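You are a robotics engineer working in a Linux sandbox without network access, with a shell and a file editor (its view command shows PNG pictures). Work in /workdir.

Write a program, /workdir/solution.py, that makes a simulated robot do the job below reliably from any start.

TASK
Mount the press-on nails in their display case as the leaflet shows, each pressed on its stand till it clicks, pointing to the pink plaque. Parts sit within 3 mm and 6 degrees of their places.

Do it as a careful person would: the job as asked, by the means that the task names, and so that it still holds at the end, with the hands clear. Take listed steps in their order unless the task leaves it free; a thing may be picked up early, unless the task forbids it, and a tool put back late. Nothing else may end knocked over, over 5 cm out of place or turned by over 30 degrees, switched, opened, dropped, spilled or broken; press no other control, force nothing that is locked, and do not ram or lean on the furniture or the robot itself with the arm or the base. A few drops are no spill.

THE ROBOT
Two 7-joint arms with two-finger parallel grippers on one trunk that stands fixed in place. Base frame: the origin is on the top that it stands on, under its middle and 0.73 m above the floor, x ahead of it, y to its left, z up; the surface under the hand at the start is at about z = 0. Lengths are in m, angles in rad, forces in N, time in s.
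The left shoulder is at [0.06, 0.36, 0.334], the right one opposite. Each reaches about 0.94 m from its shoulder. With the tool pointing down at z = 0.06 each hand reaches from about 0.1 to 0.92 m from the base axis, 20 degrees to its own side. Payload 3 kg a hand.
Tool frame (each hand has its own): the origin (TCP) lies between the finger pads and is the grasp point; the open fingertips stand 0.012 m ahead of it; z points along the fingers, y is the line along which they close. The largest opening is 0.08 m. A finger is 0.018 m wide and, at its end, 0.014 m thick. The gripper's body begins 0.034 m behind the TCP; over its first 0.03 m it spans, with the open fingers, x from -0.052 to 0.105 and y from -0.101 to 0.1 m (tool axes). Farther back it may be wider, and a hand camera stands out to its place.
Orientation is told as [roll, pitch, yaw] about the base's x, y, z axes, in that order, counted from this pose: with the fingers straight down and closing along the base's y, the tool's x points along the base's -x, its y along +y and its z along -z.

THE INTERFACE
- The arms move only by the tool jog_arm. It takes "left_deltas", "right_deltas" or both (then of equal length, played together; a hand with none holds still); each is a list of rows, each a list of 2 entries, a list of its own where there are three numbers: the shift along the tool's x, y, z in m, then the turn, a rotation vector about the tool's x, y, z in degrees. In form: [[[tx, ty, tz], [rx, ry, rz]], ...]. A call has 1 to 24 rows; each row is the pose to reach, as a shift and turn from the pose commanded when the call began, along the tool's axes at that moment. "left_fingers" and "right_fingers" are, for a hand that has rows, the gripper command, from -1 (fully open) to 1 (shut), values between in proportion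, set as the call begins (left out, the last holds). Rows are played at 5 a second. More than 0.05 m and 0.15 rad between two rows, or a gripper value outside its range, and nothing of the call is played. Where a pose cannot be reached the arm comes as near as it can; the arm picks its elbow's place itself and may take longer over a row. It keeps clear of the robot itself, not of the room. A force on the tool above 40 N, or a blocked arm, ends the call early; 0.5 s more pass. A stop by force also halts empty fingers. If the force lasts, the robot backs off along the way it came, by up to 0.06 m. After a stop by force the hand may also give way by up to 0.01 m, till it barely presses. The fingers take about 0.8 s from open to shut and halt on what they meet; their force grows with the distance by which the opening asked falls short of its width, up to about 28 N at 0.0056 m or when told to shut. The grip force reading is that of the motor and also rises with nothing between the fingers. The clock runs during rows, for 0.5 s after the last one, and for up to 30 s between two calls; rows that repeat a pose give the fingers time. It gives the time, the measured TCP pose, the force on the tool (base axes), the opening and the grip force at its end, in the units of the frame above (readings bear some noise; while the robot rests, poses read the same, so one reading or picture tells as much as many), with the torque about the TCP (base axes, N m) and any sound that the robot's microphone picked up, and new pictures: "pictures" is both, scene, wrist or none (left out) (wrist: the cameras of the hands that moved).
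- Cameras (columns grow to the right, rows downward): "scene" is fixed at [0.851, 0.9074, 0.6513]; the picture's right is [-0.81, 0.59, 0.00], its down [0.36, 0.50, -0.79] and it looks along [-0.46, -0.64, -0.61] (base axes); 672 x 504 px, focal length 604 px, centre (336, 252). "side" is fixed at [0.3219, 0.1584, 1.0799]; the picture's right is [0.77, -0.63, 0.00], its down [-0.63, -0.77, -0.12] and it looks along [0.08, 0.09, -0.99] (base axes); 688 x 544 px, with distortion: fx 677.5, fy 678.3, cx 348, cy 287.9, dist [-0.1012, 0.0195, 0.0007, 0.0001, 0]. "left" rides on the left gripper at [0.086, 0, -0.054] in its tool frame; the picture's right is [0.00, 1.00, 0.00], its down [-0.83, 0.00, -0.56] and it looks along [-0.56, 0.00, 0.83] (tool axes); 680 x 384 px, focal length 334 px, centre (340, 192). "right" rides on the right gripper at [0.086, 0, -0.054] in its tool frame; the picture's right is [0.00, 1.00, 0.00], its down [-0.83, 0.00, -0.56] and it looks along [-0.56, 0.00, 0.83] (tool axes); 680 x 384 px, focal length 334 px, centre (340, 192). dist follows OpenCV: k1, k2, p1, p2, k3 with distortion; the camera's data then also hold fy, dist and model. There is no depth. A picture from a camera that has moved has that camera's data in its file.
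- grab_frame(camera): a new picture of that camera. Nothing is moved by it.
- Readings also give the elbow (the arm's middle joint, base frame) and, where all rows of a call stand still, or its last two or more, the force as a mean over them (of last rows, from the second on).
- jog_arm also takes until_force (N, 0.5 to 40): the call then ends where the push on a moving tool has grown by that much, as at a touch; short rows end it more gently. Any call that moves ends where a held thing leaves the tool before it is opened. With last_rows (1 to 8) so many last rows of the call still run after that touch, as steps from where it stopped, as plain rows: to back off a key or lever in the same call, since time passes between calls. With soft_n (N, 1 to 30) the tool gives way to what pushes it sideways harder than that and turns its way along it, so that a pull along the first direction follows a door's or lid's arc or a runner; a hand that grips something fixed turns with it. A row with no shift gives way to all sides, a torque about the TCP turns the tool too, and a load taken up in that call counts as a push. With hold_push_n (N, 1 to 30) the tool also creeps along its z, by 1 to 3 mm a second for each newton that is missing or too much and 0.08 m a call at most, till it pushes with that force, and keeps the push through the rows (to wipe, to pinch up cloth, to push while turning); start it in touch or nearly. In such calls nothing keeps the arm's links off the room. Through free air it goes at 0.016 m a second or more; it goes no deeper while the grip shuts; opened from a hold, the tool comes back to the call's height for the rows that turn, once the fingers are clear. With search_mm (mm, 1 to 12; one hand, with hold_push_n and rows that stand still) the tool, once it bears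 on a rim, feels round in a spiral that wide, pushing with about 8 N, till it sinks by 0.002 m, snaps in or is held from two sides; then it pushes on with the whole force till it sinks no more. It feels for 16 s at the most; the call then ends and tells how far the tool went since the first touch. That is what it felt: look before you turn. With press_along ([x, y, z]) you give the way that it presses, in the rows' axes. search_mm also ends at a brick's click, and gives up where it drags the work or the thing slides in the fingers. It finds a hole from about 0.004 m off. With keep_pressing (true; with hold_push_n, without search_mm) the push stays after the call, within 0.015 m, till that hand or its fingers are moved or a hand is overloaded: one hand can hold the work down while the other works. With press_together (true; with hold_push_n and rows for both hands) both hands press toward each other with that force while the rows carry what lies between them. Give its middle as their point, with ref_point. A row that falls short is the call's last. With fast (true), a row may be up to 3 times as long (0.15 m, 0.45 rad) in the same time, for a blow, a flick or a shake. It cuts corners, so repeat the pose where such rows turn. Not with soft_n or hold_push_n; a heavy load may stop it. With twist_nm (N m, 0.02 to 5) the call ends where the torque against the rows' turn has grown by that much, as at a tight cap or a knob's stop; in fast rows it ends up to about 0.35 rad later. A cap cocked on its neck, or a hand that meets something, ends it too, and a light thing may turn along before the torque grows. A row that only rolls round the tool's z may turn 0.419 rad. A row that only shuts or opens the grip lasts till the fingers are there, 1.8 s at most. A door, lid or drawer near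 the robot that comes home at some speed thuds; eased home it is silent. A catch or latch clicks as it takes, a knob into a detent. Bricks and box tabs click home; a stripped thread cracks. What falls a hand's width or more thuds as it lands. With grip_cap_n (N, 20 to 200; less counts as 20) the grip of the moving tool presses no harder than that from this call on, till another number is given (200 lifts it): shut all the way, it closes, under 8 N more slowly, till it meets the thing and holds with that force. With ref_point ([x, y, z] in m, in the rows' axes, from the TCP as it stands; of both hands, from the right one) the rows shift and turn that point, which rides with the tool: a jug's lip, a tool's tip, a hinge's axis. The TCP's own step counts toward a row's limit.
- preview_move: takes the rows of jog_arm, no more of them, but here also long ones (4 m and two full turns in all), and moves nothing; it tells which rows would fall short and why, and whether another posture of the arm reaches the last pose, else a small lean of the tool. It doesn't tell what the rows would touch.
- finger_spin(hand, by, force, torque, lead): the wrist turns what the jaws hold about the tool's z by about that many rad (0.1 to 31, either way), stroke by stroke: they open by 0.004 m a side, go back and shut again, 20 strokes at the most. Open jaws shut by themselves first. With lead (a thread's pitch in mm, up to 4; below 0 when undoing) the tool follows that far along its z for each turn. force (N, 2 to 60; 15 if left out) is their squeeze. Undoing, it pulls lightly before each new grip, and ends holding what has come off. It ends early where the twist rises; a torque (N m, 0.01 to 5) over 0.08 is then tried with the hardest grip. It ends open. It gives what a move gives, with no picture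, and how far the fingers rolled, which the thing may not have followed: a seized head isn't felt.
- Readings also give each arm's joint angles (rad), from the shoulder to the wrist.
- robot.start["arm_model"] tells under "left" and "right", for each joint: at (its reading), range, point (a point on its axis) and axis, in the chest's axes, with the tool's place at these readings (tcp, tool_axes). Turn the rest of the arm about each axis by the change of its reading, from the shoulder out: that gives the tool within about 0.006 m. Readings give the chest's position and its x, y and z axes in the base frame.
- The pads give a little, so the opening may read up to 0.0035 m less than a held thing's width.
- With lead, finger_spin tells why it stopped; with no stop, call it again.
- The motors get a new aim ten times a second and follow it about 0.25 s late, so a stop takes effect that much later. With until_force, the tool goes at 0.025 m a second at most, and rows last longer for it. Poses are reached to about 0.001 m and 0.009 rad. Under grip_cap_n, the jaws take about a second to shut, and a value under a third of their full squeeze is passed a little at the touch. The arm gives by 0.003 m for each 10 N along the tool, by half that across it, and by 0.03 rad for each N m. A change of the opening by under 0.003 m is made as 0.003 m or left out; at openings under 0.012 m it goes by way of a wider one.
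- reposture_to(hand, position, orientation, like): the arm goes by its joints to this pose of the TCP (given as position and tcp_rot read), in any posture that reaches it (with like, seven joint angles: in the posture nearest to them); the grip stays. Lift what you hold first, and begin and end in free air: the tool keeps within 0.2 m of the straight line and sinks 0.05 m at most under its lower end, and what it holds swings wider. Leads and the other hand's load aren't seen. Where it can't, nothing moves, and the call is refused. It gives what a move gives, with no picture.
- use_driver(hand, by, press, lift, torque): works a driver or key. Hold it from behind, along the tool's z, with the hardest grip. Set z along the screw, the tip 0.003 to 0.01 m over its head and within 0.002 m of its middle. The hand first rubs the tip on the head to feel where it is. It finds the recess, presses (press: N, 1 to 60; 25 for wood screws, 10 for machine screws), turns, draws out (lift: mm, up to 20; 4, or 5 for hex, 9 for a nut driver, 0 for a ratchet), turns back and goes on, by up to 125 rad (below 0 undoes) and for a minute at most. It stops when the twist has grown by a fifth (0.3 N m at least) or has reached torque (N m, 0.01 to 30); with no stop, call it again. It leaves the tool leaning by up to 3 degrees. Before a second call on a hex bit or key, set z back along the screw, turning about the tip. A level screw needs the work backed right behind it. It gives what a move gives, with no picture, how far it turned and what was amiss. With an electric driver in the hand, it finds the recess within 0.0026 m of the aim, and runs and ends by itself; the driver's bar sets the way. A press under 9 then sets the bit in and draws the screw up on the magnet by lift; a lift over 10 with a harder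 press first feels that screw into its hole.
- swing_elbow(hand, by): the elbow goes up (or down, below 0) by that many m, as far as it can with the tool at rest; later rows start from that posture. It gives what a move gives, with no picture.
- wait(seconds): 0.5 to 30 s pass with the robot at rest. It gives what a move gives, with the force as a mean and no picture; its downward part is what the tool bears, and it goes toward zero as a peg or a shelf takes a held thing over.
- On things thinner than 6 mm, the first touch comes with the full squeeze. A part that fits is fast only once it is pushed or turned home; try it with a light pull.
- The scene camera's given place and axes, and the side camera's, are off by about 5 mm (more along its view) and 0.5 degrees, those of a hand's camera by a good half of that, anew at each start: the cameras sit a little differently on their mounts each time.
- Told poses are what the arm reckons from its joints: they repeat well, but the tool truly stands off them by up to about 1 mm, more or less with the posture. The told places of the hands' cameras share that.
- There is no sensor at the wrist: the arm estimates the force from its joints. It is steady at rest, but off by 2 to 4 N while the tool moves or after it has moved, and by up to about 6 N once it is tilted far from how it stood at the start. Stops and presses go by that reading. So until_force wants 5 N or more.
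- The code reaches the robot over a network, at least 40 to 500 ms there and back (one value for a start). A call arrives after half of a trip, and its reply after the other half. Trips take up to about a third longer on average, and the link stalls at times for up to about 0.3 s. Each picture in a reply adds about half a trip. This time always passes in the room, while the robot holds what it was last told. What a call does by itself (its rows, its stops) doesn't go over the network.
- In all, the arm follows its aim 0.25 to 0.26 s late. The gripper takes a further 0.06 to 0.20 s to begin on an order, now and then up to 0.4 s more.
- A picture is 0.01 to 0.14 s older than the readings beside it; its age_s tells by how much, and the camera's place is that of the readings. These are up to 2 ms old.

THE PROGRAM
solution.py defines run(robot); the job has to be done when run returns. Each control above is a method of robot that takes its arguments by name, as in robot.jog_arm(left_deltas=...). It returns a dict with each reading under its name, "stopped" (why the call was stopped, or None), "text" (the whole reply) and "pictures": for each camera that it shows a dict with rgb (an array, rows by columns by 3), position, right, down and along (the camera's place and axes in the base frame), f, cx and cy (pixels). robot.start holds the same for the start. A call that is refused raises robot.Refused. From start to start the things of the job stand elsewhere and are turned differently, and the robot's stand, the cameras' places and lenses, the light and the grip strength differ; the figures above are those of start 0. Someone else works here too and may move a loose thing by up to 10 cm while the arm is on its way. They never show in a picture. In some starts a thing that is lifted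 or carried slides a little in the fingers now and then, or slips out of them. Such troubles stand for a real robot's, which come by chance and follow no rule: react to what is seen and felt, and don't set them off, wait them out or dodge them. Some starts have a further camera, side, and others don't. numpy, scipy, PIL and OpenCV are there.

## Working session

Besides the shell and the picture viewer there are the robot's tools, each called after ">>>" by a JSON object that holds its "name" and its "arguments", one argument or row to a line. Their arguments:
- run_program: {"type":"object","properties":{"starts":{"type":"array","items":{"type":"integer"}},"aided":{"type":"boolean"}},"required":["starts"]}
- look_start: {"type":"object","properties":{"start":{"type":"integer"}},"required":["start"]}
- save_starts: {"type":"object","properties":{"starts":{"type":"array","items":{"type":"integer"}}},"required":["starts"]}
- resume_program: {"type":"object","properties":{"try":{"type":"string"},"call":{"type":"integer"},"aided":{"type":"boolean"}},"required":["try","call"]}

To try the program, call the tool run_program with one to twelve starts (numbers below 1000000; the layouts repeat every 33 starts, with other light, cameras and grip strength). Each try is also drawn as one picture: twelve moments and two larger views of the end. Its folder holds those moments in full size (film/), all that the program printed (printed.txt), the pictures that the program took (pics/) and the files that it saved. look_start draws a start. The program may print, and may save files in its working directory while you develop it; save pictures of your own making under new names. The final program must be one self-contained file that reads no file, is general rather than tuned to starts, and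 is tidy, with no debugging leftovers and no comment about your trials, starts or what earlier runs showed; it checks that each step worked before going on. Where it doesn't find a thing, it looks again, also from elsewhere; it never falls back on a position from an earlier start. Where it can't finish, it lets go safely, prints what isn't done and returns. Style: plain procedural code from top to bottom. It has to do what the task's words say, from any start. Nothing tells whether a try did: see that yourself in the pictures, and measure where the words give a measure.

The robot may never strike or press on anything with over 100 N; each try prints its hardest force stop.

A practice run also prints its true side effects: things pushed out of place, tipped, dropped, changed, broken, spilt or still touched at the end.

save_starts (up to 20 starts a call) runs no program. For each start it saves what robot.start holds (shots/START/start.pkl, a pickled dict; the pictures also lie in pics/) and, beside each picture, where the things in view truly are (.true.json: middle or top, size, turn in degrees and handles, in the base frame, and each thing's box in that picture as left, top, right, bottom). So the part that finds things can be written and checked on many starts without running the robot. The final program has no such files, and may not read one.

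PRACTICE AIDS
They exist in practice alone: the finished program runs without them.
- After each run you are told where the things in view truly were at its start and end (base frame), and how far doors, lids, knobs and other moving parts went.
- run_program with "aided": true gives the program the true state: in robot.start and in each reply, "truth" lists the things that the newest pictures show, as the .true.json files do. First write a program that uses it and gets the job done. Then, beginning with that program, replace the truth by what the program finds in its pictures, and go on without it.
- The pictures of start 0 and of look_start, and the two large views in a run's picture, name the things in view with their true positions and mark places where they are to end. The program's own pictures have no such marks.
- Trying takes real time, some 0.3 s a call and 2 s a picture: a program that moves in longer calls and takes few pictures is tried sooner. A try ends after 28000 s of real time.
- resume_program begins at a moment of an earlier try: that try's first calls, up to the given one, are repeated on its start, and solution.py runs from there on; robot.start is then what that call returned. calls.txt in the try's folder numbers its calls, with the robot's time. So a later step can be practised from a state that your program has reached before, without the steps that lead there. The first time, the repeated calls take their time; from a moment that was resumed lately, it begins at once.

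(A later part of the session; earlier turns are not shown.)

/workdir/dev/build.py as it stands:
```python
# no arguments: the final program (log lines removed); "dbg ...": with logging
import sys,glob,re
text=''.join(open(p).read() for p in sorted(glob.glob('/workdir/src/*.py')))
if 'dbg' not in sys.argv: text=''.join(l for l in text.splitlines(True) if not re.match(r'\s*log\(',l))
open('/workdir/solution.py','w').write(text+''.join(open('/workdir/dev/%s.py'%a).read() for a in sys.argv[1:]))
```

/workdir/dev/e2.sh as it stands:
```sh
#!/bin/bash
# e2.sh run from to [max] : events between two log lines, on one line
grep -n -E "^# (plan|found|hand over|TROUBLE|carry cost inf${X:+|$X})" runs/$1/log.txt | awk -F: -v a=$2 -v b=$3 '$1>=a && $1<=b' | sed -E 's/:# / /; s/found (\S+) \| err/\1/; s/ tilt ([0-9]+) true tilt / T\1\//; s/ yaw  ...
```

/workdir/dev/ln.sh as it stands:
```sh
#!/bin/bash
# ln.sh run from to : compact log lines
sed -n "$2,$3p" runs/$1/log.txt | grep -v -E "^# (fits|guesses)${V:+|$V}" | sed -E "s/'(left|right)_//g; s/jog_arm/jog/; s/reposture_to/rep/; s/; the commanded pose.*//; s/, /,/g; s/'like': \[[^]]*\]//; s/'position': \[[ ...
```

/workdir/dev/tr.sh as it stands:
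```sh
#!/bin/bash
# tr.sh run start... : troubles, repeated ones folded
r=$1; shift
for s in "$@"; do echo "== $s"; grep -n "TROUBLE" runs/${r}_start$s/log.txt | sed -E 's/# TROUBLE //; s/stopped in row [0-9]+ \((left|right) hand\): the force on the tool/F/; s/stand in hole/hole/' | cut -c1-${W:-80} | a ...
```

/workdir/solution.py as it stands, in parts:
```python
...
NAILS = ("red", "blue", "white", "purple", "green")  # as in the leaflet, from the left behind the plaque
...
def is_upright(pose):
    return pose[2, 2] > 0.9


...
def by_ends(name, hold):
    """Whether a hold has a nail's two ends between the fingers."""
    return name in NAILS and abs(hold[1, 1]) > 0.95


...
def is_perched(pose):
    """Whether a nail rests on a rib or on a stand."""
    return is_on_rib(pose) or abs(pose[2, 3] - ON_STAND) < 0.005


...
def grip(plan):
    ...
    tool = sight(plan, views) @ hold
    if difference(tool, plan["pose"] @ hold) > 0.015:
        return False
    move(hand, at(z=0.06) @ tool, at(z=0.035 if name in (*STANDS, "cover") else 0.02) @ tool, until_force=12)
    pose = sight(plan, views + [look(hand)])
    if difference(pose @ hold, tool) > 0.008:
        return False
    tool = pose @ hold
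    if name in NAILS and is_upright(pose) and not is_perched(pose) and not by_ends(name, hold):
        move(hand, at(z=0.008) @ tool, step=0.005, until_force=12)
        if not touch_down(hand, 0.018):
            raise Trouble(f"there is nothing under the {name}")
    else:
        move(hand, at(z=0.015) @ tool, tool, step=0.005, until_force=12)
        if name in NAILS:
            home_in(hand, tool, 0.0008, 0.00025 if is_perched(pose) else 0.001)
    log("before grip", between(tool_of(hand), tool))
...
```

```bash
cd /workdir; W=70 M=1800 dev/tr.sh 067 1033 1047 1053 1055 | head -60
```

```text
== 1033
311:red nail the red slipped out (test) | 562:red nail the red isn't in its place | 633:blue nail the blue slipped out (test) | 763:white nail the white slipped out (test) | 796:white nail the blue isn't in its place | 925:white nail the white isn't in its place | 991:purple nail the purple isn't where it was | 1056:purple nail the purple slipped out of the fingers x2 | 1201:purple nail the left hand fell short: F changed by as much as was | 1346:purple nail the purple slipped out (test) | 1465:green nail the fingers didn't get the green | 1493:green nail the purple isn't in its place | 1553:green nail the fingers didn't get the green | 1582:green nail the green isn't where it was | 1619:green nail the fingers didn't get the green | 1660:green nail the green slipped out (test) | 1693:green nail the left hand fell short: F changed by as much as was  x3 | 1759:skipped green 
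== 1047
312:red nail the red slipped out (test) | 437:red nail the red isn't where it was | 621:red nail the red isn't in its place | 743:blue nail the blue slipped out (test) | 900:blue nail the blue isn't in its place | 970:white nail the white slipped out (test) | 1276:purple nail the purple slipped out (test) | 1316:purple nail the fingers didn't get the purple x2 | 1432:purple nail the white isn't in its place | 1446:white nail can't find the white x2 | 1507:white nail the stand 1 isn't in its place | 1718:white nail the white is out of reach x2 | 1749:skipped white | 1761:skipped purple | 1839:green nail the fingers didn't get the green x3 | 1963:green nail the green is out of reach | 2007:green nail the fingers didn't get the green x2 | 2082:green nail the green isn't where it was | 2121:green nail the fingers didn't get the green x2 | 2161:skipped green 
== 1053
315:red nail the red slipped out (test) | 549:red nail the red isn't in its place | 612:blue nail the blue slipped out (test) | 649:blue nail the fingers didn't get the blue | 878:white nail the white slipped out (test) | 903:white nail the blue isn't in its place | 961:white nail the fingers didn't get the white x2 | 1036:white nail the white isn't where it was | 1071:white nail the fingers didn't get the white x4 | 1198:skipped white | 1235:purple nail the purple slipped out (test) | 1358:purple nail the purple sits badly in the fingers x2 | 1422:purple nail the purple slipped out of the fingers | 1626:purple nail the purple isn't in its place | 1690:green nail the green slipped out (test) | 1924:green nail the green isn't in its place 
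== 1055
323:red nail the red slipped out (test) | 378:red nail the red doesn't go in x2 | 518:blue nail the blue slipped out (test) | 641:white nail the white slipped out (test) | 858:white nail the white isn't in its place | 924:purple nail the purple slipped out (test) | 1029:green nail the green isn't where it was | 1086:green nail the fingers didn't get the green | 1259:green nail the green slipped out (test) | 1334:green nail the green isn't in its place | 1359:green nail the purple isn't in its place | 1444:green nail the red isn't in its place | 1609:green nail the right hand fell short: F changed by as much as was | 1711:skipped green 
```

```bash
cd /workdir; dev/e2.sh 067_start1055 924 1270 50; echo; echo; dev/e2.sh 067_start1033 925 1760 90; echo; echo; dev/e2.sh 067_start1053 878 1200 60
```

```text
924  purple slipped out (test);933 purple 4 0 0 y-1 T0/1;945 purple L 2 -0.30;1023 green L 1 -0.00;1029  green isn't where it was;1037 rack 3 0 -5 y-180 T0/0;1044 green 3 1 0 y-180 T180/180;1051 green 4 0 -0 y-179 T180/180;1071 green L 5 -0.00;1086  fingers didn't get the green;1095 rack 3 0 -5 y-180 T0/0;1102 green 4 0 0 y180 T180/180;1122 shoves green L 8 0.30;1141 rack 3 -0 -5 y-180 T0/0;1148 green 4 1 0 y179 T180/180;1167 green L 0 -0.00;1194 HO;1218 green 3 0 0 y-0 T0/1;1237 green L 1 -0.15;1259  green slipped out (test);1268 green 0 0 1 y173 T0/1;


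925  white isn't in its place;938 white R 1 -0.00;972 purple R 1 -0.00;981 purple R 1 -0.00;991  purple isn't where it was;1002 rack -0 0 -5 y-179 T0/0;1009 purple -0 0 0 y-8 T0/60;1021 purple R 1 -0.00;1029 purple R 1 -0.00;1035 purple R 1 -0.00;1041 purple R 1 -0.00;1056  purple slipped out of the fingers;1067 purple -0 -0 0 y178 T180/180;1080 purple L 7 -0.30;1111 purple 0 -0 -0 y-9 T180/180;1123 purple L 0 -0.00;1146  purple slipped out of the fingers;1170 purple 0 0 0 y176 T180/180;1177 purple 0 0 0 y8 T180/180;1190 purple L 4 -0.00;1201  L hand fell short: stopped in row 6 (le;1210 cover -0 0 -0 y-180 T0/0;1223 shoves purple L 7 -0.00;1242 rack -0 0 -5 y-180 T0/0;1249 purple -0 -0 -0 y-180 T180/180;1261 purple L 0 -0.00;1288 HO;1311 purple -1 -1 0 y0 T0/1;1323 purple R 0 -0.00;1346  purple slipped out (test);1356 purple -1 -0 0 y-0 T0/1;1368 purple R 0 -0.00;1446 green R 1 -0.00;1465  fingers didn't get the green;1475 green -0 0 7 y12 T180/75;1493  purple isn't in its place;1506 purple R 1 -0.00;1540 green L 1 -0.00;1553  fingers didn't get the green;1562 green -1 -0 7 y19 T0/82;1574 green R 3 0.15;1582  green isn't where it was;1593 green -2 -0 7 y19 T0/82;1605 green L 1 0.30;1619  fingers didn't get the green;1628 green -2 -0 7 y18 T0/82;1640 green R 2 -0.00;1660  green slipped out (test);1670 green -0 0 0 y-180 T180/180;1684 green L 7 -0.00;1693  L hand fell short: stopped in row 2 (le;1702 cover -1 0 -0 y-179 T0/0;1715 green L 7 -0.00;1726  L hand fell short: stopped in row 3 (le;1735 cover -1 0 -0 y-180 T0/0;1749 green L 5 -0.00;1758  L hand fell short: stopped in row 5 (le;1759 TROUBLE skipped green;


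878  white slipped out (test);887 white -1 0 -1 y-175 T180/166;903  blue isn't in its place;916 blue R 1 -0.00;948 white R 7 -0.00;961  fingers didn't get the white;970 white -0 0 -1 y-172 T180/170;983 white R 7 -0.00;996  fingers didn't get the white;1005 white -0 0 -1 y174 T180/180;1026 white R 6 -0.00;1036  white isn't where it was;1045 white -1 0 0 y175 T180/180;1058 white R 6 -0.30;1071  fingers didn't get the white;1080 white -1 -0 -0 y178 T180/180;1094 white L 6 -0.00;1110  fingers didn't get the white;1120 white -0 -0 -0 y178 T180/180;1140 white L 7 -0.30;1155  fingers didn't get the white;1165 white -0 0 0 y179 T180/180;1179 white L 6 -0.00;1197  fingers didn't get the white;1198 TROUBLE skipped white;
```

```bash
cd /workdir; sed -n 940,1200p runs/067_start1053/log.txt | grep -E "^# (plan|before|after|confirm white|make)" | cut -c1-150 | head -50; echo; sed -n 924,1030p runs/067_start1055/log.txt | grep -E "stopped|thud|heard" | cut -c1-250 | head
```

```text
# make way white inf -> 30.0 None
# make way white inf -> 30.0 None
# plan white right cost 7.2 lean -0.00
# confirm white hidden | err -1.1 0.6 -1.5 yaw -174 tilt 180 true tilt 167
# confirm white hidden | err -1.1 0.6 -1.5 yaw -174 tilt 180 true tilt 167
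# before grip [0.1 -0.2 -0.1 mm 0.3 0.0 -0.1 deg]
# after grip [0.1 -0.2 -0.1 mm 0.3 0.0 -0.1 deg] 0.0256 asked 0.0256 rough_holds
# make way white inf -> 30.0 None
# plan white right cost 7.3 lean -0.00
# confirm white hidden | err -0.2 0.4 -1.5 yaw -172 tilt 180 true tilt 170
# confirm white hidden | err -0.2 0.4 -1.5 yaw -172 tilt 180 true tilt 170
# before grip [0.2 -0.0 0.2 mm 0.1 0.2 0.2 deg]
# after grip [0.2 0.0 0.2 mm 0.1 0.2 0.2 deg] 0.0259 asked 0.0256 rough_holds
# make way white inf -> 30.0 None
# make way white inf -> 30.0 None
# plan white right cost 6.3 lean -0.00
# confirm white agreement 0.28 moved [1.3 -1.1 -0.0 mm -3.9 -180.0 0.0 deg] | err -1.6 1.1 -1.0 yaw 177 tilt 0 true tilt 180
# confirm white agreement 0.12 moved [0.1 -0.0 -0.0 mm -0.8 -180.0 0.0 deg] | err -1.6 1.2 -1.0 yaw 177 tilt 0 true tilt 180
# make way white inf -> 30.0 None
# plan white right cost 6.4 lean -0.30
# confirm white hidden | err -1.4 0.2 0.0 yaw 175 tilt 180 true tilt 180
# confirm white hidden | err -1.4 0.2 0.0 yaw 175 tilt 180 true tilt 180
# before grip [0.3 0.4 0.3 mm -0.1 -0.1 0.1 deg]
# after grip [0.4 0.4 0.3 mm -0.1 -0.1 0.1 deg] 0.0259 asked 0.0256 rough_holds
# make way white inf -> 30.0 None
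# make way white inf -> 30.0 None
# plan white left cost 6.8 lean -0.00
# confirm white hidden | err -1.2 -0.2 -0.0 yaw 178 tilt 180 true tilt 180
# confirm white hidden | err -1.2 -0.2 -0.0 yaw 178 tilt 180 true tilt 180
# before grip [0.3 -0.4 -0.2 mm 0.0 -0.0 0.1 deg]
# after grip [0.2 -0.4 -0.1 mm 0.0 -0.0 0.1 deg] 0.0256 asked 0.0256 rough_holds
# make way white inf -> 30.0 None
# plan white left cost 7.1 lean -0.30
# confirm white hidden | err -0.1 -0.0 -0.5 yaw 178 tilt 180 true tilt 180
# confirm white hidden | err -0.1 -0.0 -0.5 yaw 178 tilt 180 true tilt 180
# before grip [0.1 0.0 -0.1 mm 0.1 0.1 0.0 deg]
# after grip [0.0 0.1 -0.1 mm 0.1 0.1 0.0 deg] 0.0256 asked 0.0256 rough_holds
# make way white inf -> 30.0 None
# make way white inf -> 30.0 None
# plan white left cost 6.8 lean -0.00
# confirm white agreement 0.23 moved [1.2 0.1 -0.0 mm -3.5 -180.0 0.0 deg] | err -0.8 1.7 0.5 yaw -178 tilt 0 true tilt 180
# confirm white agreement 0.24 moved [-0.1 -0.1 -0.0 mm -1.9 -180.0 0.0 deg] | err -0.8 1.5 0.5 yaw -177 tilt 0 true tilt 180
# before grip [0.0 -0.4 0.5 mm 0.2 -0.1 -0.3 deg]
# after grip [0.0 -0.3 -0.0 mm 0.2 -0.1 0.2 deg] 0.0256 asked 0.0256 rough_holds

537 jog_arm l {'left_deltas': (11, [[0.0043, -0.0001, 0.0138], [0.0, 0.0, 0.0]]), 'until_force': 5} -> 1068.4 [0.376, 0.2484, 0.0708] [0.005, -0.306, -2.419] F [-1.0, 0.9, 2.1] w 0.0276 [0.26, 0.096, 0.044, 2.78, 0.574, 0.49, -2.653] ["stopped in row
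550 jog_arm r {'right_deltas': (11, [[-0.0, -0.0, 0.014], [0.0, 0.0, 0.0]]), 'until_force': 5} -> 1097.8 [0.3773, 0.2524, 0.0743] [0.0, -0.002, 2.285] F [-0.1, 0.2, 1.3] w 0.0 [1.129, 0.766, -0.044, 1.621, 0.047, 0.756, -1.218] ["stopped in row 9 (ri
554 jog_arm r {'right_deltas': (2, [[0.0, 0.0002, 0.0022], [0.0, 0.0, 0.0]])} -> 1102.8 [0.3775, 0.2529, 0.0731] [-0.005, -0.004, 2.285] F [-0.8, -2.8, 14.7] w 0.0 [1.129, 0.768, -0.042, 1.623, 0.045, 0.745, -1.218] ['heard: snap']
```

```bash
cd /workdir; cat > /tmp/e4.py <<'EOF'
import sys
sys.path.insert(0,'/workdir/dev'); from ed import *
sub(G,'''    if name in NAILS and is_upright(pose) and not is_perched(pose) and not by_ends(name, hold):''','''    if name in NAILS and not is_perched(pose) and is_upright(pose) != by_ends(name, hold):''')
EOF
python3 /tmp/e4.py; python3 dev/build.py dbg; python3 -c "import ast;ast.parse(open('solution.py').read())"
```

```text
(no output)
```

>>> {"name": "run_program", "arguments": {
  "starts": [712,713,714,715,716,717,718,719,720,721,722,723],
  "aided": true
}}

```text
start 712: the program ran to its end; ended at 973 s after 520 calls; force stops 0; side effects: none; picture: runs/068_start712/film.png
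truly, at the start (base frame, m): nail display base middle [0.249, -0.185, 0.011], turned 5.0 degrees; nail stand middle [0.134, -0.004, 0.023], turned 14.0 degrees; nail stand middle [0.329, 0.053, 0.023], turned 53.0 degrees; nail stand middle [0.073, -0.162, 0.023], turned -8.0 degrees; nail stand middle [0.197, 0.077, 0.023], turned 146.0 degrees; nail stand middle [0.149, 0.118, 0.023], turned -98.0 degrees; clear cover middle [0.415, -0.113, 0.034], turned -43.0 degrees; red nail tip middle [0.387, -0.364, 0.03], turned -60.0 degrees; blue nail tip middle [0.339, -0.462, 0.03], turned -60.0 degrees; white nail tip middle [0.303, -0.391, 0.03], turned 120.0 degrees; purple nail tip middle [0.412, -0.4, 0.03], turned 120.0 degrees; green nail tip middle [0.32, -0.427, 0.031], turned -60.0 degrees; nail drying block middle [0.365, -0.402, 0.016], turned -60.0 degrees; leaflet middle [0.559, 0.1, 0.133], turned -39.0 degrees
truly, at the end (base frame, m): nail display base middle [0.267, -0.165, 0.011], turned -13.0 degrees; nail stand middle [0.267, -0.166, 0.037], turned 166.0 degrees; nail stand middle [0.192, -0.148, 0.037], turned 56.0 degrees; nail stand middle [0.23, -0.157, 0.037], turned 99.0 degrees; nail stand middle [0.304, -0.174, 0.037], turned 162.0 degrees; nail stand middle [0.341, -0.183, 0.037], turned -126.0 degrees; clear cover middle [0.266, -0.165, 0.048], turned -13.0 degrees; red nail tip middle [0.192, -0.15, 0.058], turned -16.0 degrees; blue nail tip middle [0.229, -0.159, 0.058], turned -13.0 degrees; white nail tip middle [0.267, -0.167, 0.058], turned -13.0 degrees; purple nail tip middle [0.303, -0.176, 0.058], turned -12.0 degrees; green nail tip middle [0.341, -0.184, 0.058], turned -14.0 degrees; nail drying block middle [0.365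, -0.402, 0.016], turned -60.0 degrees; leaflet middle [0.559, 0.1, 0.133], turned -39.0 degrees
calls 520 pics 110 real 1027 cpu 88

start 713: the program ran to its end; ended at 764 s after 454 calls; force stops 0; side effects: none; picture: runs/068_start713/film.png
truly, at the start (base frame, m): nail display base middle [0.249, 0.347, 0.011], turned 36.0 degrees; nail stand middle [0.34, 0.467, 0.023], turned -6.0 degrees; nail stand middle [0.239, 0.49, 0.023], turned -158.0 degrees; nail stand middle [0.382, 0.44, 0.023], turned -6.0 degrees; nail stand middle [0.48, 0.453, 0.023], turned -95.0 degrees; nail stand middle [0.393, 0.189, 0.023], turned 150.0 degrees; clear cover middle [0.503, 0.214, 0.034], turned -52.0 degrees; red nail tip middle [0.245, 0.024, 0.03], turned -166.0 degrees; blue nail tip middle [0.163, 0.097, 0.03], turned -166.0 degrees; white nail tip middle [0.242, 0.112, 0.03], turned 14.0 degrees; purple nail tip middle [0.203, 0.01, 0.03], turned 14.0 degrees; green nail tip middle [0.202, 0.106, 0.031], turned -166.0 degrees; leaflet middle [0.623, -0.01, 0.133], turned -133.0 degrees; nail drying block middle [0.214, 0.056, 0.016], turned -166.0 degrees
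truly, at the end (base frame, m): nail display base middle [0.273, 0.319, 0.011], turned 46.0 degrees; nail stand middle [0.273, 0.32, 0.037], turned -65.0 degrees; nail stand middle [0.246, 0.293, 0.037], turned 115.0 degrees; nail stand middle [0.3, 0.347, 0.037], turned 115.0 degrees; nail stand middle [0.326, 0.374, 0.037], turned -94.0 degrees; nail stand middle [0.219, 0.265, 0.037], turned -163.0 degrees; clear cover middle [0.273, 0.319, 0.048], turned 46.0 degrees; red nail tip middle [0.22, 0.264, 0.058], turned 46.0 degrees; blue nail tip middle [0.247, 0.291, 0.058], turned 45.0 degrees; white nail tip middle [0.274, 0.319, 0.058], turned 46.0 degrees; purple nail tip middle [0.301, 0.345, 0.058], turned 46.0 degrees; green nail tip middle [0.327, 0.373, 0.058], turned 45.0 degrees; nail drying block middle [0.214, 0.056, 0.016], turned -166.0 degrees
calls 454 pics 93 real 892 cpu 75

start 714: the program ran to its end; ended at 1013 s after 543 calls; force stops 0; side effects: none; picture: runs/068_start714/film.png
truly, at the start (base frame, m): nail display base middle [0.153, -0.173, 0.011], turned -105.0 degrees; nail stand middle [0.459, -0.267, 0.023], turned 110.0 degrees; nail stand middle [0.322, -0.168, 0.023], turned -41.0 degrees; nail stand middle [0.286, -0.217, 0.023], turned 36.0 degrees; nail stand middle [0.205, 0.022, 0.023], turned 154.0 degrees; nail stand middle [0.116, 0.076, 0.023], turned -114.0 degrees; clear cover middle [0.432, -0.111, 0.034], turned -5.0 degrees; red nail tip middle [0.46, -0.417, 0.03], turned -73.0 degrees; blue nail tip middle [0.392, -0.502, 0.03], turned -73.0 degrees; white nail tip middle [0.372, -0.424, 0.03], turned 107.0 degrees; purple nail tip middle [0.476, -0.458, 0.03], turned 107.0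 degrees; green nail tip middle [0.38, -0.464, 0.031], turned -73.0 degrees; nail drying block middle [0.43, -0.449, 0.016], turned -73.0 degrees; leaflet middle [0.649, 0.028, 0.133], turned -47.0 degrees
truly, at the end (base frame, m): nail display base middle [0.181, -0.145, 0.011], turned -82.0 degrees; nail stand middle [0.181, -0.145, 0.037], turned 86.0 degrees; nail stand middle [0.186, -0.183, 0.037], turned 175.0 degrees; nail stand middle [0.176, -0.108, 0.037], turned 134.0 degrees; nail stand middle [0.171, -0.07, 0.037], turned 40.0 degrees; nail stand middle [0.191, -0.221, 0.037], turned -81.0 degrees; clear cover middle [0.181, -0.145, 0.048], turned -82.0 degrees; red nail tip middle [0.169, -0.07, 0.058], turned -82.0 degrees; blue nail tip middle [0.174, -0.108, 0.058], turned -84.0 degrees; white nail tip middle [0.179, -0.145, 0.058], turned -82.0 degrees; purple nail tip middle [0.185, -0.183, 0.058], turned -81.0 degrees; green nail tip middle [0.189, -0.221, 0.058], turned -82.0 degrees; nail drying block middle [0.432, -0.408, 0.016], turned -98.0 degrees
calls 543 pics 117 real 1052 cpu 81

start 715: the program ran to its end; ended at 933 s after 467 calls; force stops 0; side effects: none; picture: runs/068_start715/film.png
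truly, at the start (base frame, m): nail display base middle [0.283, -0.225, 0.011], turned 139.0 degrees; nail stand middle [0.128, -0.172, 0.023], turned -17.0 degrees; nail stand middle [0.273, -0.362, 0.023], turned -130.0 degrees; nail stand middle [0.461, -0.381, 0.023], turned 53.0 degrees; nail stand middle [0.03, -0.142, 0.023], turned -7.0 degrees; nail stand middle [0.223, -0.047, 0.023], turned -143.0 degrees; clear cover middle [0.385, -0.078, 0.034], turned -167.0 degrees; red nail tip middle [0.577, -0.267, 0.03], turned -42.0 degrees; blue nail tip middle [0.563, -0.376, 0.03], turned -42.0 degrees; white nail tip middle [0.506, -0.319, 0.03], turned 138.0 degrees; purple nail tip middle [0.612, -0.294, 0.03], turned 138.0 degrees; green nail tip middle [0.533, -0.349, 0.031], turned -42.0 degrees; leaflet middle [0.617, 0.026, 0.133], turned -44.0 degrees; nail drying block middle [0.568, -0.31, 0.016], turned -42.0 degrees
truly, at the end (base frame, m): nail display base middle [0.313, -0.199, 0.011], turned 151.0 degrees; nail stand middle [0.313, -0.199, 0.037], turned -120.0 degrees; nail stand middle [0.279, -0.18, 0.037], turned 26.0 degrees; nail stand middle [0.379, -0.237, 0.037], turned 73.0 degrees; nail stand middle [0.247, -0.162, 0.037], turned -126.0 degrees; nail stand middle [0.346, -0.218, 0.037], turned 39.0 degrees; clear cover middle [0.313, -0.2, 0.048], turned -29.0 degrees; red nail tip middle [0.38, -0.235, 0.058], turned 150.0 degrees; blue nail tip middle [0.347, -0.216, 0.058], turned 151.0 degrees; white nail tip middle [0.314, -0.198, 0.058], turned 151.0 degrees; purple nail tip middle [0.28, -0.179, 0.058], turned 151.0 degrees; green nail tip middle [0.248, -0.161, 0.058], turned 151.0 degrees; nail drying block middle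 [0.568, -0.31, 0.016], turned -42.0 degrees; leaflet middle [0.617, 0.026, 0.133], turned -44.0 degrees
calls 467 pics 102 real 947 cpu 69

start 716: the program ran to its end; ended at 1860 s after 834 calls; force stops 0; side effects: none; picture: runs/068_start716/film.png
truly, at the start (base frame, m): nail display base middle [0.288, 0.355, 0.011], turned -25.0 degrees; nail stand middle [0.423, 0.45, 0.023], turned 83.0 degrees; nail stand middle [0.479, 0.431, 0.023], turned 16.0 degrees; nail stand middle [0.454, 0.35, 0.023], turned -22.0 degrees; nail stand middle [0.609, 0.431, 0.023], turned -50.0 degrees; nail stand middle [0.505, 0.546, 0.023], turned -39.0 degrees; clear cover middle [0.602, 0.24, 0.034], turned 66.0 degrees; red nail tip middle [0.344, 0.033, 0.03], turned -107.0 degrees; blue nail tip middle [0.24, 0.0, 0.03], turned -107.0 degrees; white nail tip middle [0.266, 0.075, 0.03], turned 73.0 degrees; purple nail tip middle [0.334, -0.01, 0.03], turned 73.0 degrees; green nail tip middle [0.251, 0.038, 0.031], turned -107.0 degrees; leaflet middle [0.704, 0.043, 0.133], turned -136.0 degrees; nail drying block middle [0.301, 0.023, 0.016], turned -107.0 degrees
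truly, at the end (base frame, m): nail display base middle [0.325, 0.357, 0.011], turned -44.0 degrees; nail stand middle [0.324, 0.356, 0.037], turned 52.0 degrees; nail stand middle [0.297, 0.383, 0.037], turned 13.0 degrees; nail stand middle [0.27, 0.41, 0.037], turned 41.0 degrees; nail stand middle [0.379, 0.304, 0.037], turned -120.0 degrees; nail stand middle [0.351, 0.33, 0.037], turned -117.0 degrees; clear cover middle [0.317, 0.355, 0.054], turned 135.0 degrees; red nail tip middle [0.269, 0.408, 0.058], turned -42.0 degrees; blue nail tip middle [0.296, 0.382, 0.058], turned -46.0 degrees; white nail tip middle [0.323, 0.355, 0.058], turned -45.0 degrees; purple nail tip middle [0.35, 0.329, 0.058], turned -46.0 degrees; green nail tip middle [0.378, 0.302, 0.058], turned -45.0 degrees; nail polish bottle middle [0.301, -0.435, 0.037], turned -149.0 degrees; nail polish bottle middle [0.244, -0.541, 0.037], turned -128.0 degrees; nail drying block middle [0.301, 0.023, 0.016], turned -107.0 degrees
Not done: cover
calls 834 pics 238 real 1802 cpu 253

start 717: the program ran to its end; ended at 706 s after 389 calls; force stops 0; side effects: none; picture: runs/068_start717/film.png
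truly, at the start (base frame, m): nail display base middle [0.359, 0.228, 0.011], turned -125.0 degrees; nail stand middle [0.373, 0.504, 0.023], turned 95.0 degrees; nail stand middle [0.531, 0.46, 0.023], turned 62.0 degrees; nail stand middle [0.243, 0.263, 0.023], turned -2.0 degrees; nail stand middle [0.449, 0.465, 0.023], turned -140.0 degrees; nail stand middle [0.487, 0.361, 0.023], turned -150.0 degrees; clear cover middle [0.552, 0.242, 0.034], turned 35.0 degrees; red nail tip middle [0.235, 0.037, 0.03], turned -147.0 degrees; blue nail tip middle [0.134, 0.079, 0.03], turned -147.0 degrees; white nail tip middle [0.203, 0.119, 0.03], turned 33.0 degrees; purple nail tip middle [0.2, 0.01, 0.03], turned 33.0 degrees; green nail tip middle [0.167, 0.1, 0.031], turned -147.0 degrees; leaflet middle [0.593, 0.022, 0.133], turned -130.0 degrees
truly, at the end (base frame, m): nail display base middle [0.361, 0.231, 0.011], turned -125.0 degrees; nail stand middle [0.339, 0.2, 0.037], turned 1.0 degrees; nail stand middle [0.317, 0.169, 0.037], turned -48.0 degrees; nail stand middle [0.383, 0.263, 0.037], turned 67.0 degrees; nail stand middle [0.361, 0.231, 0.037], turned -145.0 degrees; nail stand middle [0.405, 0.293, 0.037], turned 117.0 degrees; clear cover middle [0.361, 0.232, 0.048], turned -125.0 degrees; red nail tip middle [0.403, 0.294, 0.058], turned -125.0 degrees; blue nail tip middle [0.381, 0.264, 0.058], turned -125.0 degrees; white nail tip middle [0.359, 0.232, 0.058], turned -126.0 degrees; purple nail tip middle [0.337, 0.201, 0.058], turned -125.0 degrees; green nail tip middle [0.316, 0.17, 0.058], turned -125.0 degrees; nail drying block middle [0.223, 0.086, 0.016], turned -160.0 degrees; leaflet middle [0.593, 0.022, 0.133], turned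 -130.0 degrees
calls 389 pics 83 real 798 cpu 61

start 718: the program ran to its end; ended at 1088 s after 635 calls; force stops 0; side effects: none; picture: runs/068_start718/film.png
truly, at the start (base frame, m): nail display base middle [0.266, 0.337, 0.011], turned 126.0 degrees; nail stand middle [0.635, 0.214, 0.023], turned 31.0 degrees; nail stand middle [0.523, 0.29, 0.023], turned 22.0 degrees; nail stand middle [0.406, 0.417, 0.023], turned -75.0 degrees; nail stand middle [0.562, 0.184, 0.023], turned -52.0 degrees; nail stand middle [0.603, 0.345, 0.023], turned -173.0 degrees; clear cover middle [0.402, 0.118, 0.034], turned 169.0 degrees; red nail tip middle [0.314, -0.022, 0.03], turned -112.0 degrees; blue nail tip middle [0.207, -0.046, 0.03], turned -112.0 degrees; white nail tip middle [0.24, 0.027, 0.03], turned 68.0 degrees; purple nail tip middle [0.3, -0.064, 0.03], turned 68.0 degrees; green nail tip middle [0.222, -0.009, 0.031], turned -112.0 degrees; leaflet middle [0.674, 0.027, 0.133], turned -140.0 degrees; nail drying block middle [0.27, -0.028, 0.016], turned -112.0 degrees
truly, at the end (base frame, m): nail display base middle [0.294, 0.307, 0.011], turned 102.0 degrees; nail stand middle [0.295, 0.308, 0.037], turned 179.0 degrees; nail stand middle [0.311, 0.234, 0.037], turned -176.0 degrees; nail stand middle [0.287, 0.345, 0.037], turned -69.0 degrees; nail stand middle [0.303, 0.27, 0.037], turned 127.0 degrees; nail stand middle [0.279, 0.382, 0.037], turned -83.0 degrees; clear cover middle [0.294, 0.307, 0.048], turned 102.0 degrees; red nail tip middle [0.313, 0.234, 0.058], turned 102.0 degrees; blue nail tip middle [0.304, 0.271, 0.058], turned 104.0 degrees; white nail tip middle [0.297, 0.308, 0.058], turned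 102.0 degrees; purple nail tip middle [0.288, 0.345, 0.058], turned 101.0 degrees; green nail tip middle [0.28, 0.382, 0.058], turned 100.0 degrees; nail drying block middle [0.27, -0.028, 0.016], turned -112.0 degrees
calls 635 pics 144 real 1165 cpu 113

start 719: the program ran to its end; ended at 1399 s after 717 calls; force stops 0; side effects: none; picture: runs/068_start719/film.png
truly, at the start (base frame, m): nail display base middle [0.244, -0.321, 0.011], turned 144.0 degrees; nail stand middle [0.083, -0.156, 0.023], turned 10.0 degrees; nail stand middle [0.362, 0.014, 0.023], turned 136.0 degrees; nail stand middle [0.364, -0.327, 0.023], turned 43.0 degrees; nail stand middle [0.1, -0.242, 0.023], turned 38.0 degrees; nail stand middle [0.3, 0.023, 0.023], turned -117.0 degrees; clear cover middle [0.383, -0.202, 0.034], turned -24.0 degrees; red nail tip middle [0.474, -0.349, 0.03], turned -44.0 degrees; blue nail tip middle [0.456, -0.457, 0.03], turned -44.0 degrees; white nail tip middle [0.401, -0.399, 0.03], turned 136.0 degrees; purple nail tip middle [0.508, -0.377, 0.03], turned 136.0 degrees; green nail tip middle [0.427, -0.429, 0.031], turned -44.0 degrees; leaflet middle [0.7, -0.028, 0.133], turned -43.0 degrees; nail drying block middle [0.463, -0.392, 0.016], turned -44.0 degrees
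truly, at the end (base frame, m): nail display base middle [0.244, -0.319, 0.011], turned 123.0 degrees; nail stand middle [0.223, -0.288, 0.037], turned 72.0 degrees; nail stand middle [0.285, -0.383, 0.037], turned -126.0 degrees; nail stand middle [0.243, -0.32, 0.037], turned 31.0 degrees; nail stand middle [0.202, -0.256, 0.037], turned 48.0 degrees; nail stand middle [0.265, -0.351, 0.037], turned -23.0 degrees; clear cover middle [0.244, -0.32, 0.048], turned 123.0 degrees; red nail tip middle [0.287, -0.382, 0.058], turned 124.0 degrees; blue nail tip middle [0.267, -0.35, 0.058], turned 122.0 degrees; white nail tip middle [0.245, -0.319, 0.058], turned 123.0 degrees; purple nail tip middle [0.224, -0.287, 0.058], turned 122.0 degrees; green nail tip middle [0.203, -0.256, 0.058], turned 121.0 degrees; nail drying block middle [0.434, -0.366, 0.016], turned -20.0 degrees; nail polish bottle middle [0.371, 0.414, 0.037], turned -41.0 degrees; nail polish bottle middle [0.265, 0.47, 0.037], turned -37.0 degrees; skin lotion bottle middle [0.208, 0.576, 0.07], turned -59.0 degrees
calls 717 pics 148 real 1396 cpu 135

start 720: the program ran to its end; ended at 740 s after 406 calls; force stops 0; side effects: none; picture: runs/068_start720/film.png
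truly, at the start (base frame, m): nail display base middle [0.298, 0.289, 0.011], turned -155.0 degrees; nail stand middle [0.371, 0.608, 0.023], turned -14.0 degrees; nail stand middle [0.611, 0.53, 0.023], turned 4.0 degrees; nail stand middle [0.48, 0.631, 0.023], turned 170.0 degrees; nail stand middle [0.464, 0.396, 0.023], turned -124.0 degrees; nail stand middle [0.46, 0.57, 0.023], turned 53.0 degrees; clear cover middle [0.465, 0.226, 0.034], turned 76.0 degrees; red nail tip middle [0.234, 0.089, 0.03], turned -121.0 degrees; blue nail tip middle [0.125, 0.082, 0.03], turned -121.0 degrees; white nail tip middle [0.169, 0.149, 0.03], turned 59.0 degrees; purple nail tip middle [0.214, 0.049, 0.03], turned 59.0 degrees; green nail tip middle [0.145, 0.116, 0.031], turned -121.0 degrees; leaflet middle [0.606, -0.018, 0.133], turned -133.0 degrees; nail drying block middle [0.19, 0.09, 0.016], turned -121.0 degrees
truly, at the end (base frame, m): nail display base middle [0.329, 0.263, 0.011], turned -142.0 degrees; nail stand middle [0.329, 0.264, 0.037], turned -107.0 degrees; nail stand middle [0.299, 0.24, 0.037], turned -64.0 degrees; nail stand middle [0.269, 0.216, 0.037], turned -18.0 degrees; nail stand middle [0.388, 0.31, 0.037], turned 159.0 degrees; nail stand middle [0.359, 0.286, 0.037], turned -105.0 degrees; clear cover middle [0.329, 0.263, 0.048], turned 38.0 degrees; red nail tip middle [0.387, 0.311, 0.058], turned -143.0 degrees; blue nail tip middle [0.358, 0.288, 0.058], turned -142.0 degrees; white nail tip middle [0.328, 0.265, 0.058], turned -142.0 degrees; purple nail tip middle [0.298, 0.241, 0.058], turned -142.0 degrees; green nail tip middle [0.267, 0.217, 0.058], turned -142.0 degrees; nail drying block middle [0.19, 0.09, 0.016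], turned -121.0 degrees; leaflet middle [0.606, -0.018, 0.133], turned -133.0 degrees
calls 406 pics 83 real 870 cpu 65

start 721: the program ran to its end; ended at 773 s after 383 calls; force stops 0; side effects: none; picture: runs/068_start721/film.png
truly, at the start (base frame, m): nail display base middle [0.191, 0.25, 0.011], turned 47.0 degrees; nail stand middle [0.353, 0.456, 0.023], turned -101.0 degrees; nail stand middle [0.426, 0.378, 0.023], turned -163.0 degrees; nail stand middle [0.256, 0.163, 0.023], turned 154.0 degrees; nail stand middle [0.57, 0.443, 0.023], turned 126.0 degrees; nail stand middle [0.336, 0.323, 0.023], turned 163.0 degrees; clear cover middle [0.526, 0.195, 0.034], turned 44.0 degrees; red nail tip middle [0.216, -0.055, 0.03], turned -148.0 degrees; blue nail tip middle [0.115, -0.012, 0.03], turned -148.0 degrees; white nail tip middle [0.185, 0.028, 0.03], turned 32.0 degrees; purple nail tip middle [0.181, -0.082, 0.03], turned 32.0 degrees; green nail tip middle [0.149, 0.009, 0.031], turned -148.0 degrees; leaflet middle [0.601, 0.01, 0.133], turned -144.0 degrees
truly, at the end (base frame, m): nail display base middle [0.218, 0.222, 0.011], turned 48.0 degrees; nail stand middle [0.243, 0.251, 0.037], turned 5.0 degrees; nail stand middle [0.218, 0.222, 0.037], turned -39.0 degrees; nail stand middle [0.167, 0.166, 0.037], turned -23.0 degrees; nail stand middle [0.269, 0.279, 0.037], turned 84.0 degrees; nail stand middle [0.192, 0.194, 0.037], turned -118.0 degrees; clear cover middle [0.218, 0.222, 0.048], turned -132.0 degrees; red nail tip middle [0.168, 0.165, 0.058], turned 48.0 degrees; blue nail tip middle [0.194, 0.193, 0.058], turned 48.0 degrees; white nail tip middle [0.22, 0.221, 0.058], turned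 48.0 degrees; purple nail tip middle [0.245, 0.25, 0.058], turned 50.0 degrees; green nail tip middle [0.27, 0.278, 0.058], turned 47.0 degrees; nail drying block middle [0.218, -0.034, 0.016], turned -135.0 degrees
calls 383 pics 84 real 864 cpu 72

start 722: the program ran to its end; ended at 1140 s after 639 calls; force stops 0; side effects: none; picture: runs/068_start722/film.png
truly, at the start (base frame, m): nail display base middle [0.446, 0.242, 0.011], turned -29.0 degrees; nail stand middle [0.536, 0.472, 0.023], turned 82.0 degrees; nail stand middle [0.486, 0.417, 0.023], turned -175.0 degrees; nail stand middle [0.254, 0.283, 0.023], turned -132.0 degrees; nail stand middle [0.567, 0.34, 0.023], turned 104.0 degrees; nail stand middle [0.435, 0.435, 0.023], turned 13.0 degrees; clear cover middle [0.311, 0.009, 0.034], turned -135.0 degrees; red nail tip middle [0.196, 0.047, 0.03], turned -172.0 degrees; blue nail tip middle [0.122, 0.127, 0.03], turned -172.0 degrees; white nail tip middle [0.202, 0.135, 0.03], turned 8.0 degrees; purple nail tip middle [0.153, 0.037, 0.03], turned 8.0 degrees; green nail tip middle [0.162, 0.133, 0.031], turned -172.0 degrees; leaflet middle [0.696, 0.108, 0.133], turned -123.0 degrees; nail drying block middle [0.169, 0.082, 0.016], turned -172.0 degrees
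truly, at the end (base frame, m): nail display base middle [0.445, 0.244, 0.011], turned -29.0 degrees; nail stand middle [0.512, 0.207, 0.037], turned 120.0 degrees; nail stand middle [0.412, 0.262, 0.037], turned 170.0 degrees; nail stand middle [0.378, 0.28, 0.037], turned 168.0 degrees; nail stand middle [0.445, 0.244, 0.037], turned 45.0 degrees; nail stand middle [0.479, 0.226, 0.037], turned 168.0 degrees; clear cover middle [0.445, 0.244, 0.048], turned -29.0 degrees; red nail tip middle [0.378, 0.278, 0.058], turned -28.0 degrees; blue nail tip middle [0.411, 0.261, 0.058], turned -27.0 degrees; white nail tip middle [0.445, 0.242, 0.058], turned -28.0 degrees; purple nail tip middle [0.478, 0.224, 0.058], turned -29.0 degrees; green nail tip middle [0.511, 0.205, 0.058], turned -29.0 degrees; leaflet middle [0.696, 0.108, 0.133], turned -123.0 degrees; nail polish bottle middle [0.265, -0.4, 0.037], turned -149.0 degrees; nail drying block middle [0.197, 0.054, 0.016], turned -160.0 degrees; nail polish bottle middle [0.209, -0.506, 0.037], turned -128.0 degrees
calls 639 pics 140 real 1121 cpu 65

start 723: the program ran to its end; ended at 1214 s after 739 calls; force stops 0; side effects: none; picture: runs/068_start723/film.png
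truly, at the start (base frame, m): nail display base middle [0.312, 0.002, 0.011], turned -77.0 degrees; nail stand middle [0.299, -0.174, 0.023], turned 78.0 degrees; nail stand middle [0.226, -0.154, 0.023], turned 4.0 degrees; nail stand middle [0.123, -0.154, 0.023], turned -104.0 degrees; nail stand middle [0.104, 0.0, 0.023], turned -84.0 degrees; nail stand middle [0.167, -0.225, 0.023], turned 169.0 degrees; clear cover middle [0.496, -0.188, 0.034], turned 137.0 degrees; red nail tip middle [0.51, -0.344, 0.03], turned -50.0 degrees; blue nail tip middle [0.481, -0.449, 0.03], turned -50.0 degrees; white nail tip middle [0.432, -0.386, 0.03], turned 130.0 degrees; purple nail tip middle [0.541, -0.375, 0.03], turned 130.0 degrees; green nail tip middle [0.455, -0.418, 0.031], turned -50.0 degrees; leaflet middle [0.688, -0.016, 0.133], turned -50.0 degrees; nail drying block middle [0.495, -0.385, 0.016], turned -50.0 degrees
truly, at the end (base frame, m): nail display base middle [0.311, 0.004, 0.011], turned -77.0 degrees; nail stand middle [0.303, 0.041, 0.037], turned -121.0 degrees; nail stand middle [0.295, 0.079, 0.037], turned -166.0 degrees; nail stand middle [0.312, 0.004, 0.037], turned -122.0 degrees; nail stand middle [0.327, -0.07, 0.037], turned -116.0 degrees; nail stand middle [0.32, -0.033, 0.037], turned 16.0 degrees; clear cover middle [0.311, 0.005, 0.048], turned -77.0 degrees; red nail tip middle [0.293, 0.078, 0.058], turned -77.0 degrees; blue nail tip middle [0.301, 0.041, 0.058], turned -77.0 degrees; white nail tip middle [0.31, 0.004, 0.058], turned -77.0 degrees; purple nail tip middle [0.318, -0.033, 0.058], turned -79.0 degrees; green nail tip middle [0.326, -0.07, 0.058], turned -78.0 degrees; nail polish bottle middle [0.371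, 0.414, 0.037], turned -41.0 degrees; nail polish bottle middle [0.265, 0.47, 0.037], turned -37.0 degrees; skin lotion bottle middle [0.208, 0.576, 0.07], turned -59.0 degrees; leaflet middle [0.688, -0.016, 0.133], turned -50.0 degrees
calls 739 pics 189 real 1193 cpu 79
```

```bash
cd /workdir; W=60 M=1300 dev/tr.sh 068 712 713 714 715 716 717 718 719 720 721 722 723 | head -60
```

```text
== 712
172:hole 2 the base isn't where it was | 371:red nail the red slipped out of the fingers | 704:purple nail the purple sits badly in the fingers 
== 713
738:cover the cover slipped out of the fingers 
== 714
441:blue nail the blue isn't where it was | 878:cover the green isn't in its place 
== 715
405:red nail the red isn't in its place | 692:purple nail the purple isn't in its place 
== 716
341:red nail the red sits badly in the fingers | 532:blue nail the blue doesn't go in x3 | 624:blue nail the blue slipped out of the fingers | 836:purple nail the purple isn't in its place | 868:purple nail the purple isn't where it was x2 | 937:purple nail the fingers didn't get the purple | 1079:green nail the green sits badly in the fingers | 1257:cover the cover isn't in its place | 1307:cover can't find the cover  x4
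== 717
== 718
156:hole 2 the stand 2 slipped out of the fingers x2 | 361:hole 3 the right hand fell short: out of reach | 510:red nail the red slipped out of the fingers | 872:purple nail the purple isn't in its place | 1086:cover the cover slipped out of the fingers 
== 719
96:hole 1 the base isn't where it was | 388:red nail the red slipped out of the fingers | 490:red nail the red sits badly in the fingers | 541:red nail the red slipped out of the fingers | 714:red nail the red isn't in its place 
== 720
== 721
== 722
317:red nail the red slipped out of the fingers | 398:red nail the red isn't where it was | 518:blue nail the blue sits badly in the fingers | 573:blue nail the blue slipped out of the fingers | 875:purple nail the purple isn't in its place | 890:purple nail the red isn't in its place | 1139:cover the cover doesn't go in 
== 723
316:red nail the red slipped out of the fingers | 331:red nail can't find the red | 378:red nail the red isn't where it was x2 | 591:red nail the red doesn't go in x6 | 953:white nail the white sits badly in the fingers | 1140:green nail the green slipped out of the fingers | 1218:green nail the green isn't in its place 
```

```bash
cd /workdir; W=190 dev/ln.sh 068_start716 1175 1310 | grep -v ' rep ' | head -110; sed -n 1257,1310p runs/068_start716/log.txt | grep -E "fits|guesses" | head
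```

```text
# confirm base 0.69 moved [0.0 -0.3 0.3 -0.0 0.0 -0.0] | err -0.9 -0.3 6.8 yaw -0 tilt 0 T 0
# placed green 0.60 [0.2 -0.2 0.0 -0.0 -0.0 -2.0] | err -0.8 0.5 0.3 yaw 2 tilt 0 T 0
628 picture 148 left
630 picture 149 left
# confirm base 0.67 moved [0.0 1.9 -0.1 0.0 -0.0 -0.4] | err 0.4 1.0 6.7 yaw -1 tilt 0 T 0
# placed red 0.86 [-0.3 -0.3 0.0 0.0 0.0 -0.1] | err 1.9 1.0 0.1 yaw 0 tilt 0 T 0
# placed blue 0.78 [-0.1 -0.1 -0.0 0.0 0.0 -1.7] | err 1.0 1.4 0.1 yaw 1 tilt 0 T 0
# placed white 0.51 [-0.5 0.0 0.0 -0.0 -0.0 2.3] | err 1.0 0.7 0.2 yaw 0 tilt 0 T 0
# placed purple 0.75 [-0.0 -0.1 0.0 -0.0 0.0 -0.8] | err 1.1 1.0 0.2 yaw -1 tilt 0 T 0
# placed green 0.56 [0.2 -0.3 0.0 0.0 0.0 -3.2] | err 0.2 1.4 0.2 yaw 1 tilt 0 T 0
632 picture 150 left
634 picture 151 left
# confirm base 0.69 moved [0.1 0.3 -0.2 0.0 -0.1 0.1] | err 0.7 1.2 6.5 yaw -1 tilt 0 T 0
# placed green 0.65 [0.4 -0.3 0.1 0.0 -0.0 -2.0] | err 0.4 1.6 0.1 yaw 1 tilt 0 T 0
# plan cover right cost 1.6 lean -0.20
639 jog r {(2,[[0.0,0.0,0.0]),fingers': -0.9} [0.6044,0.2384,0.1459] [0.0,-0.202,1.152] F [0.4,1.4,-1.3] w 0.0762
640 picture 152 right
# confirm cover 0.72 moved [-1.4 3.7 -0.1 0.0 0.0 0.5] | err -0.9 -0.7 0.2 yaw 0 tilt 0 T 0
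641 jog r {(5,[[0.0123,0.0037,0.0537]),uf: 12} [0.6008,0.2391,0.0911] [-0.002,-0.202,1.161] F [0.9,0.0,-1.2] w 0.0762
642 picture 153 right
# confirm cover 0.76 moved [-0.0 -0.2 -0.1 0.0 0.0 0.1] | err -0.8 -0.8 0.1 yaw 1 tilt 0 T 0
643 jog r {(10,[[0.007,-0.0002,0.0344]),uf: 12} [0.6006,0.2382,0.0561] [-0.002,-0.202,1.161] F [0.7,-0.4,-0.1] w 0.0762
# before grip [-0.4 -0.2 0.2 -0.1 0.1 -0.0]
644 jog r {(2,[[0.0,0.0,0.0]),fingers': 1.0} [0.6006,0.2381,0.0561] [-0.002,-0.202,1.161] F [0.6,-0.4,0.0] w 0.054
# after grip [-0.5 -0.1 0.2 -0.1 0.1 -0.0] 0.054 asked 0 holds
645 jog r {(5,[[-0.0024,0.0,-0.0118])} [0.6004,0.2385,0.0674] [-0.002,-0.202,1.161] F [1.3,0.8,-2.3] w 0.054
646 jog r {(5,[[-0.0155,0.0,-0.0764])} [0.6006,0.2387,0.1462] [-0.002,-0.202,1.161] F [0.8,-0.2,-2.7] w 0.054
647 jog r {(2,[[-0.0028,0.0,-0.0137])} [0.6007,0.2388,0.16] [-0.002,-0.202,1.161] F [1.5,-0.1,-2.7] w 0.054
# carry cost 0.4
650 picture 154 right
# in hand cover 0.68 0.71 moved [0.3 0.1 -0.6 0.0 -0.0 0.1] | err 0.5 -0.4 0.0 yaw 0 tilt 0 T 0
# confirm base 0.28 moved [0.4 -1.1 0.1 0.0 0.0 0.6] | err 0.2 0.1 6.5 yaw 0 tilt 0 T 0
651 jog r {(3,[[0.0071,0.001,0.0306]),uf: 12} [0.3284,0.3534,0.129] [0.004,-0.206,2.37] F [1.4,-0.4,-2.7] w 0.054
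652 picture 155 right
# in hand cover 0.79 0.81 moved [0.4 -0.0 0.0 0.0 0.3 0.1] | err -0.0 -0.2 0.0 yaw 0 tilt 0 T 0
# confirm base 0.26 moved [-0.5 -0.3 -0.2 0.0 -0.0 -0.1] | err -0.4 0.2 6.4 yaw -0 tilt 0 T 0
653 jog r {(10,[[0.0086,0.0004,0.0419]),uf: 8} [0.3286,0.3539,0.0859] [-0.002,-0.211,2.372] F [1.1,0.5,-3.3] w 0.054
654 jog r {(4,[[0.0011,0.0,0.0054]),uf: 8} [0.3281,0.3538,0.0799] [-0.002,-0.211,2.372] F [1.7,-0.1,-3.3] w 0.054
655 jog r {(11,[[0.003,0.0,0.0142]),uf: 5} [0.3287,0.3538,0.0702] [0.0,-0.208,2.371] F [1.8,-0.2,-1.0] w 0.054 ["F 
# lowered (0,0) [-0.2 0.4 0.4 0.1 -0.1 0.1]
656 jog r {(2,[[0.0,0.0,0.0]),fingers': -0.5} [0.3286,0.3539,0.0702] [0.0,-0.208,2.371] F [2.0,0.2,-1.2] w 0.06
657 jog r {(2,[[0.0,0.0,0.0]),fingers': 1.0} [0.3286,0.3539,0.0702] [0.0,-0.208,2.371] F [2.1,0.1,-1.2] w 0.054
658 jog r {(5,[[0.0042,-0.0,-0.0019]),uf: 15} [0.3294,0.352,0.0707] [0.0,-0.213,2.372] F [-0.9,3.3,-1.4] w 0.054
659 jog r {(2,[[0.0,0.0,0.0]),fingers': -0.5} [0.3313,0.3507,0.0711] [0.0,-0.213,2.372] F [1.9,0.5,-0.8] w 0.06
660 jog r {(2,[[0.0,0.0,0.0]),fingers': 1.0} [0.3312,0.3507,0.071] [0.002,-0.213,2.372] F [2.0,0.6,-0.7] w 0.054
661 jog r {(7,[[-0.0088,0.0,0.0019]),uf: 15} [0.3284,0.3569,0.0743] [-0.007,-0.214,2.368] F [3.5,1.6,0.6] w 0.0543
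662 jog r {(2,[[0.0,0.0,0.0]),fingers': -0.558} [0.3249,0.3572,0.0712] [-0.002,-0.21,2.372] F [1.4,0.5,-2.2] w 0.0621
663 jog r {(6,[[-0.0041,0.0,-0.0196])} [0.3249,0.357,0.0916] [-0.002,-0.21,2.37] F [0.5,1.3,-1.2] w 0.0621
664 jog r {(5,[[-0.0145,0.0,-0.0685])} [0.3252,0.3569,0.1614] [-0.002,-0.21,2.372] F [1.1,1.0,-1.5] w 0.0621
665 picture 156 right
# confirm base 0.26 moved [-2.7 -0.7 0.0 0.0 -0.0 -0.0] | err -0.8 -0.4 6.4 yaw -0 tilt 0 T 0
# placed cover 0.20 [-6.0 1.3 -0.1 -0.0 0.1 -0.5] | err 7.3 1.6 -6.1 yaw 1 tilt 0 T 8
669 picture 157 left
671 picture 158 left
# confirm base 0.29 moved [1.0 0.6 0.1 0.0 -0.0 -0.3] | err 0.3 -0.6 6.5 yaw -0 tilt 0 T 0
# placed cover 0.02 [-0.1 -0.2 -0.0 0.0 0.0 0.9] | err 8.3 1.4 -6.0 yaw 1 tilt 0 T 8
# TROUBLE cover the cover isn't in its place
673 picture 159 left
675 picture 160 left
677 picture 161 left
679 picture 162 left
681 picture 163 left
683 picture 164 left
685 picture 165 left
687 picture 166 left
689 picture 167 left
691 picture 168 left
693 picture 169 left
695 picture 170 left
697 picture 171 left
699 picture 172 left
701 picture 173 left
703 picture 174 left
705 picture 175 left
708 picture 176 left
710 picture 177 left
712 picture 178 left
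# TROUBLE cover can't find the cover
714 picture 179 left
# guesses cover ['0.16', '0.13', '0.12', '0.18', '0.17', '0.15', '0.16', '0.13', '0.12']
# fits cover ['0.00']
# guesses cover ['0.11', '0.09', '0.09', '0.15', '0.12', '0.12', '0.11', '0.10', '0.10']
# fits cover []
# guesses cover ['0.18', '0.17', '0.16', '0.26', '0.25', '0.22', '0.18', '0.17', '0.16']
# fits cover ['0.00', '0.01', '0.00']
# guesses cover ['0.16', '0.14', '0.14', '0.21', '0.19', '0.19', '0.17', '0.15', '0.14']
# fits cover ['0.04', '0.06', '0.10']
```

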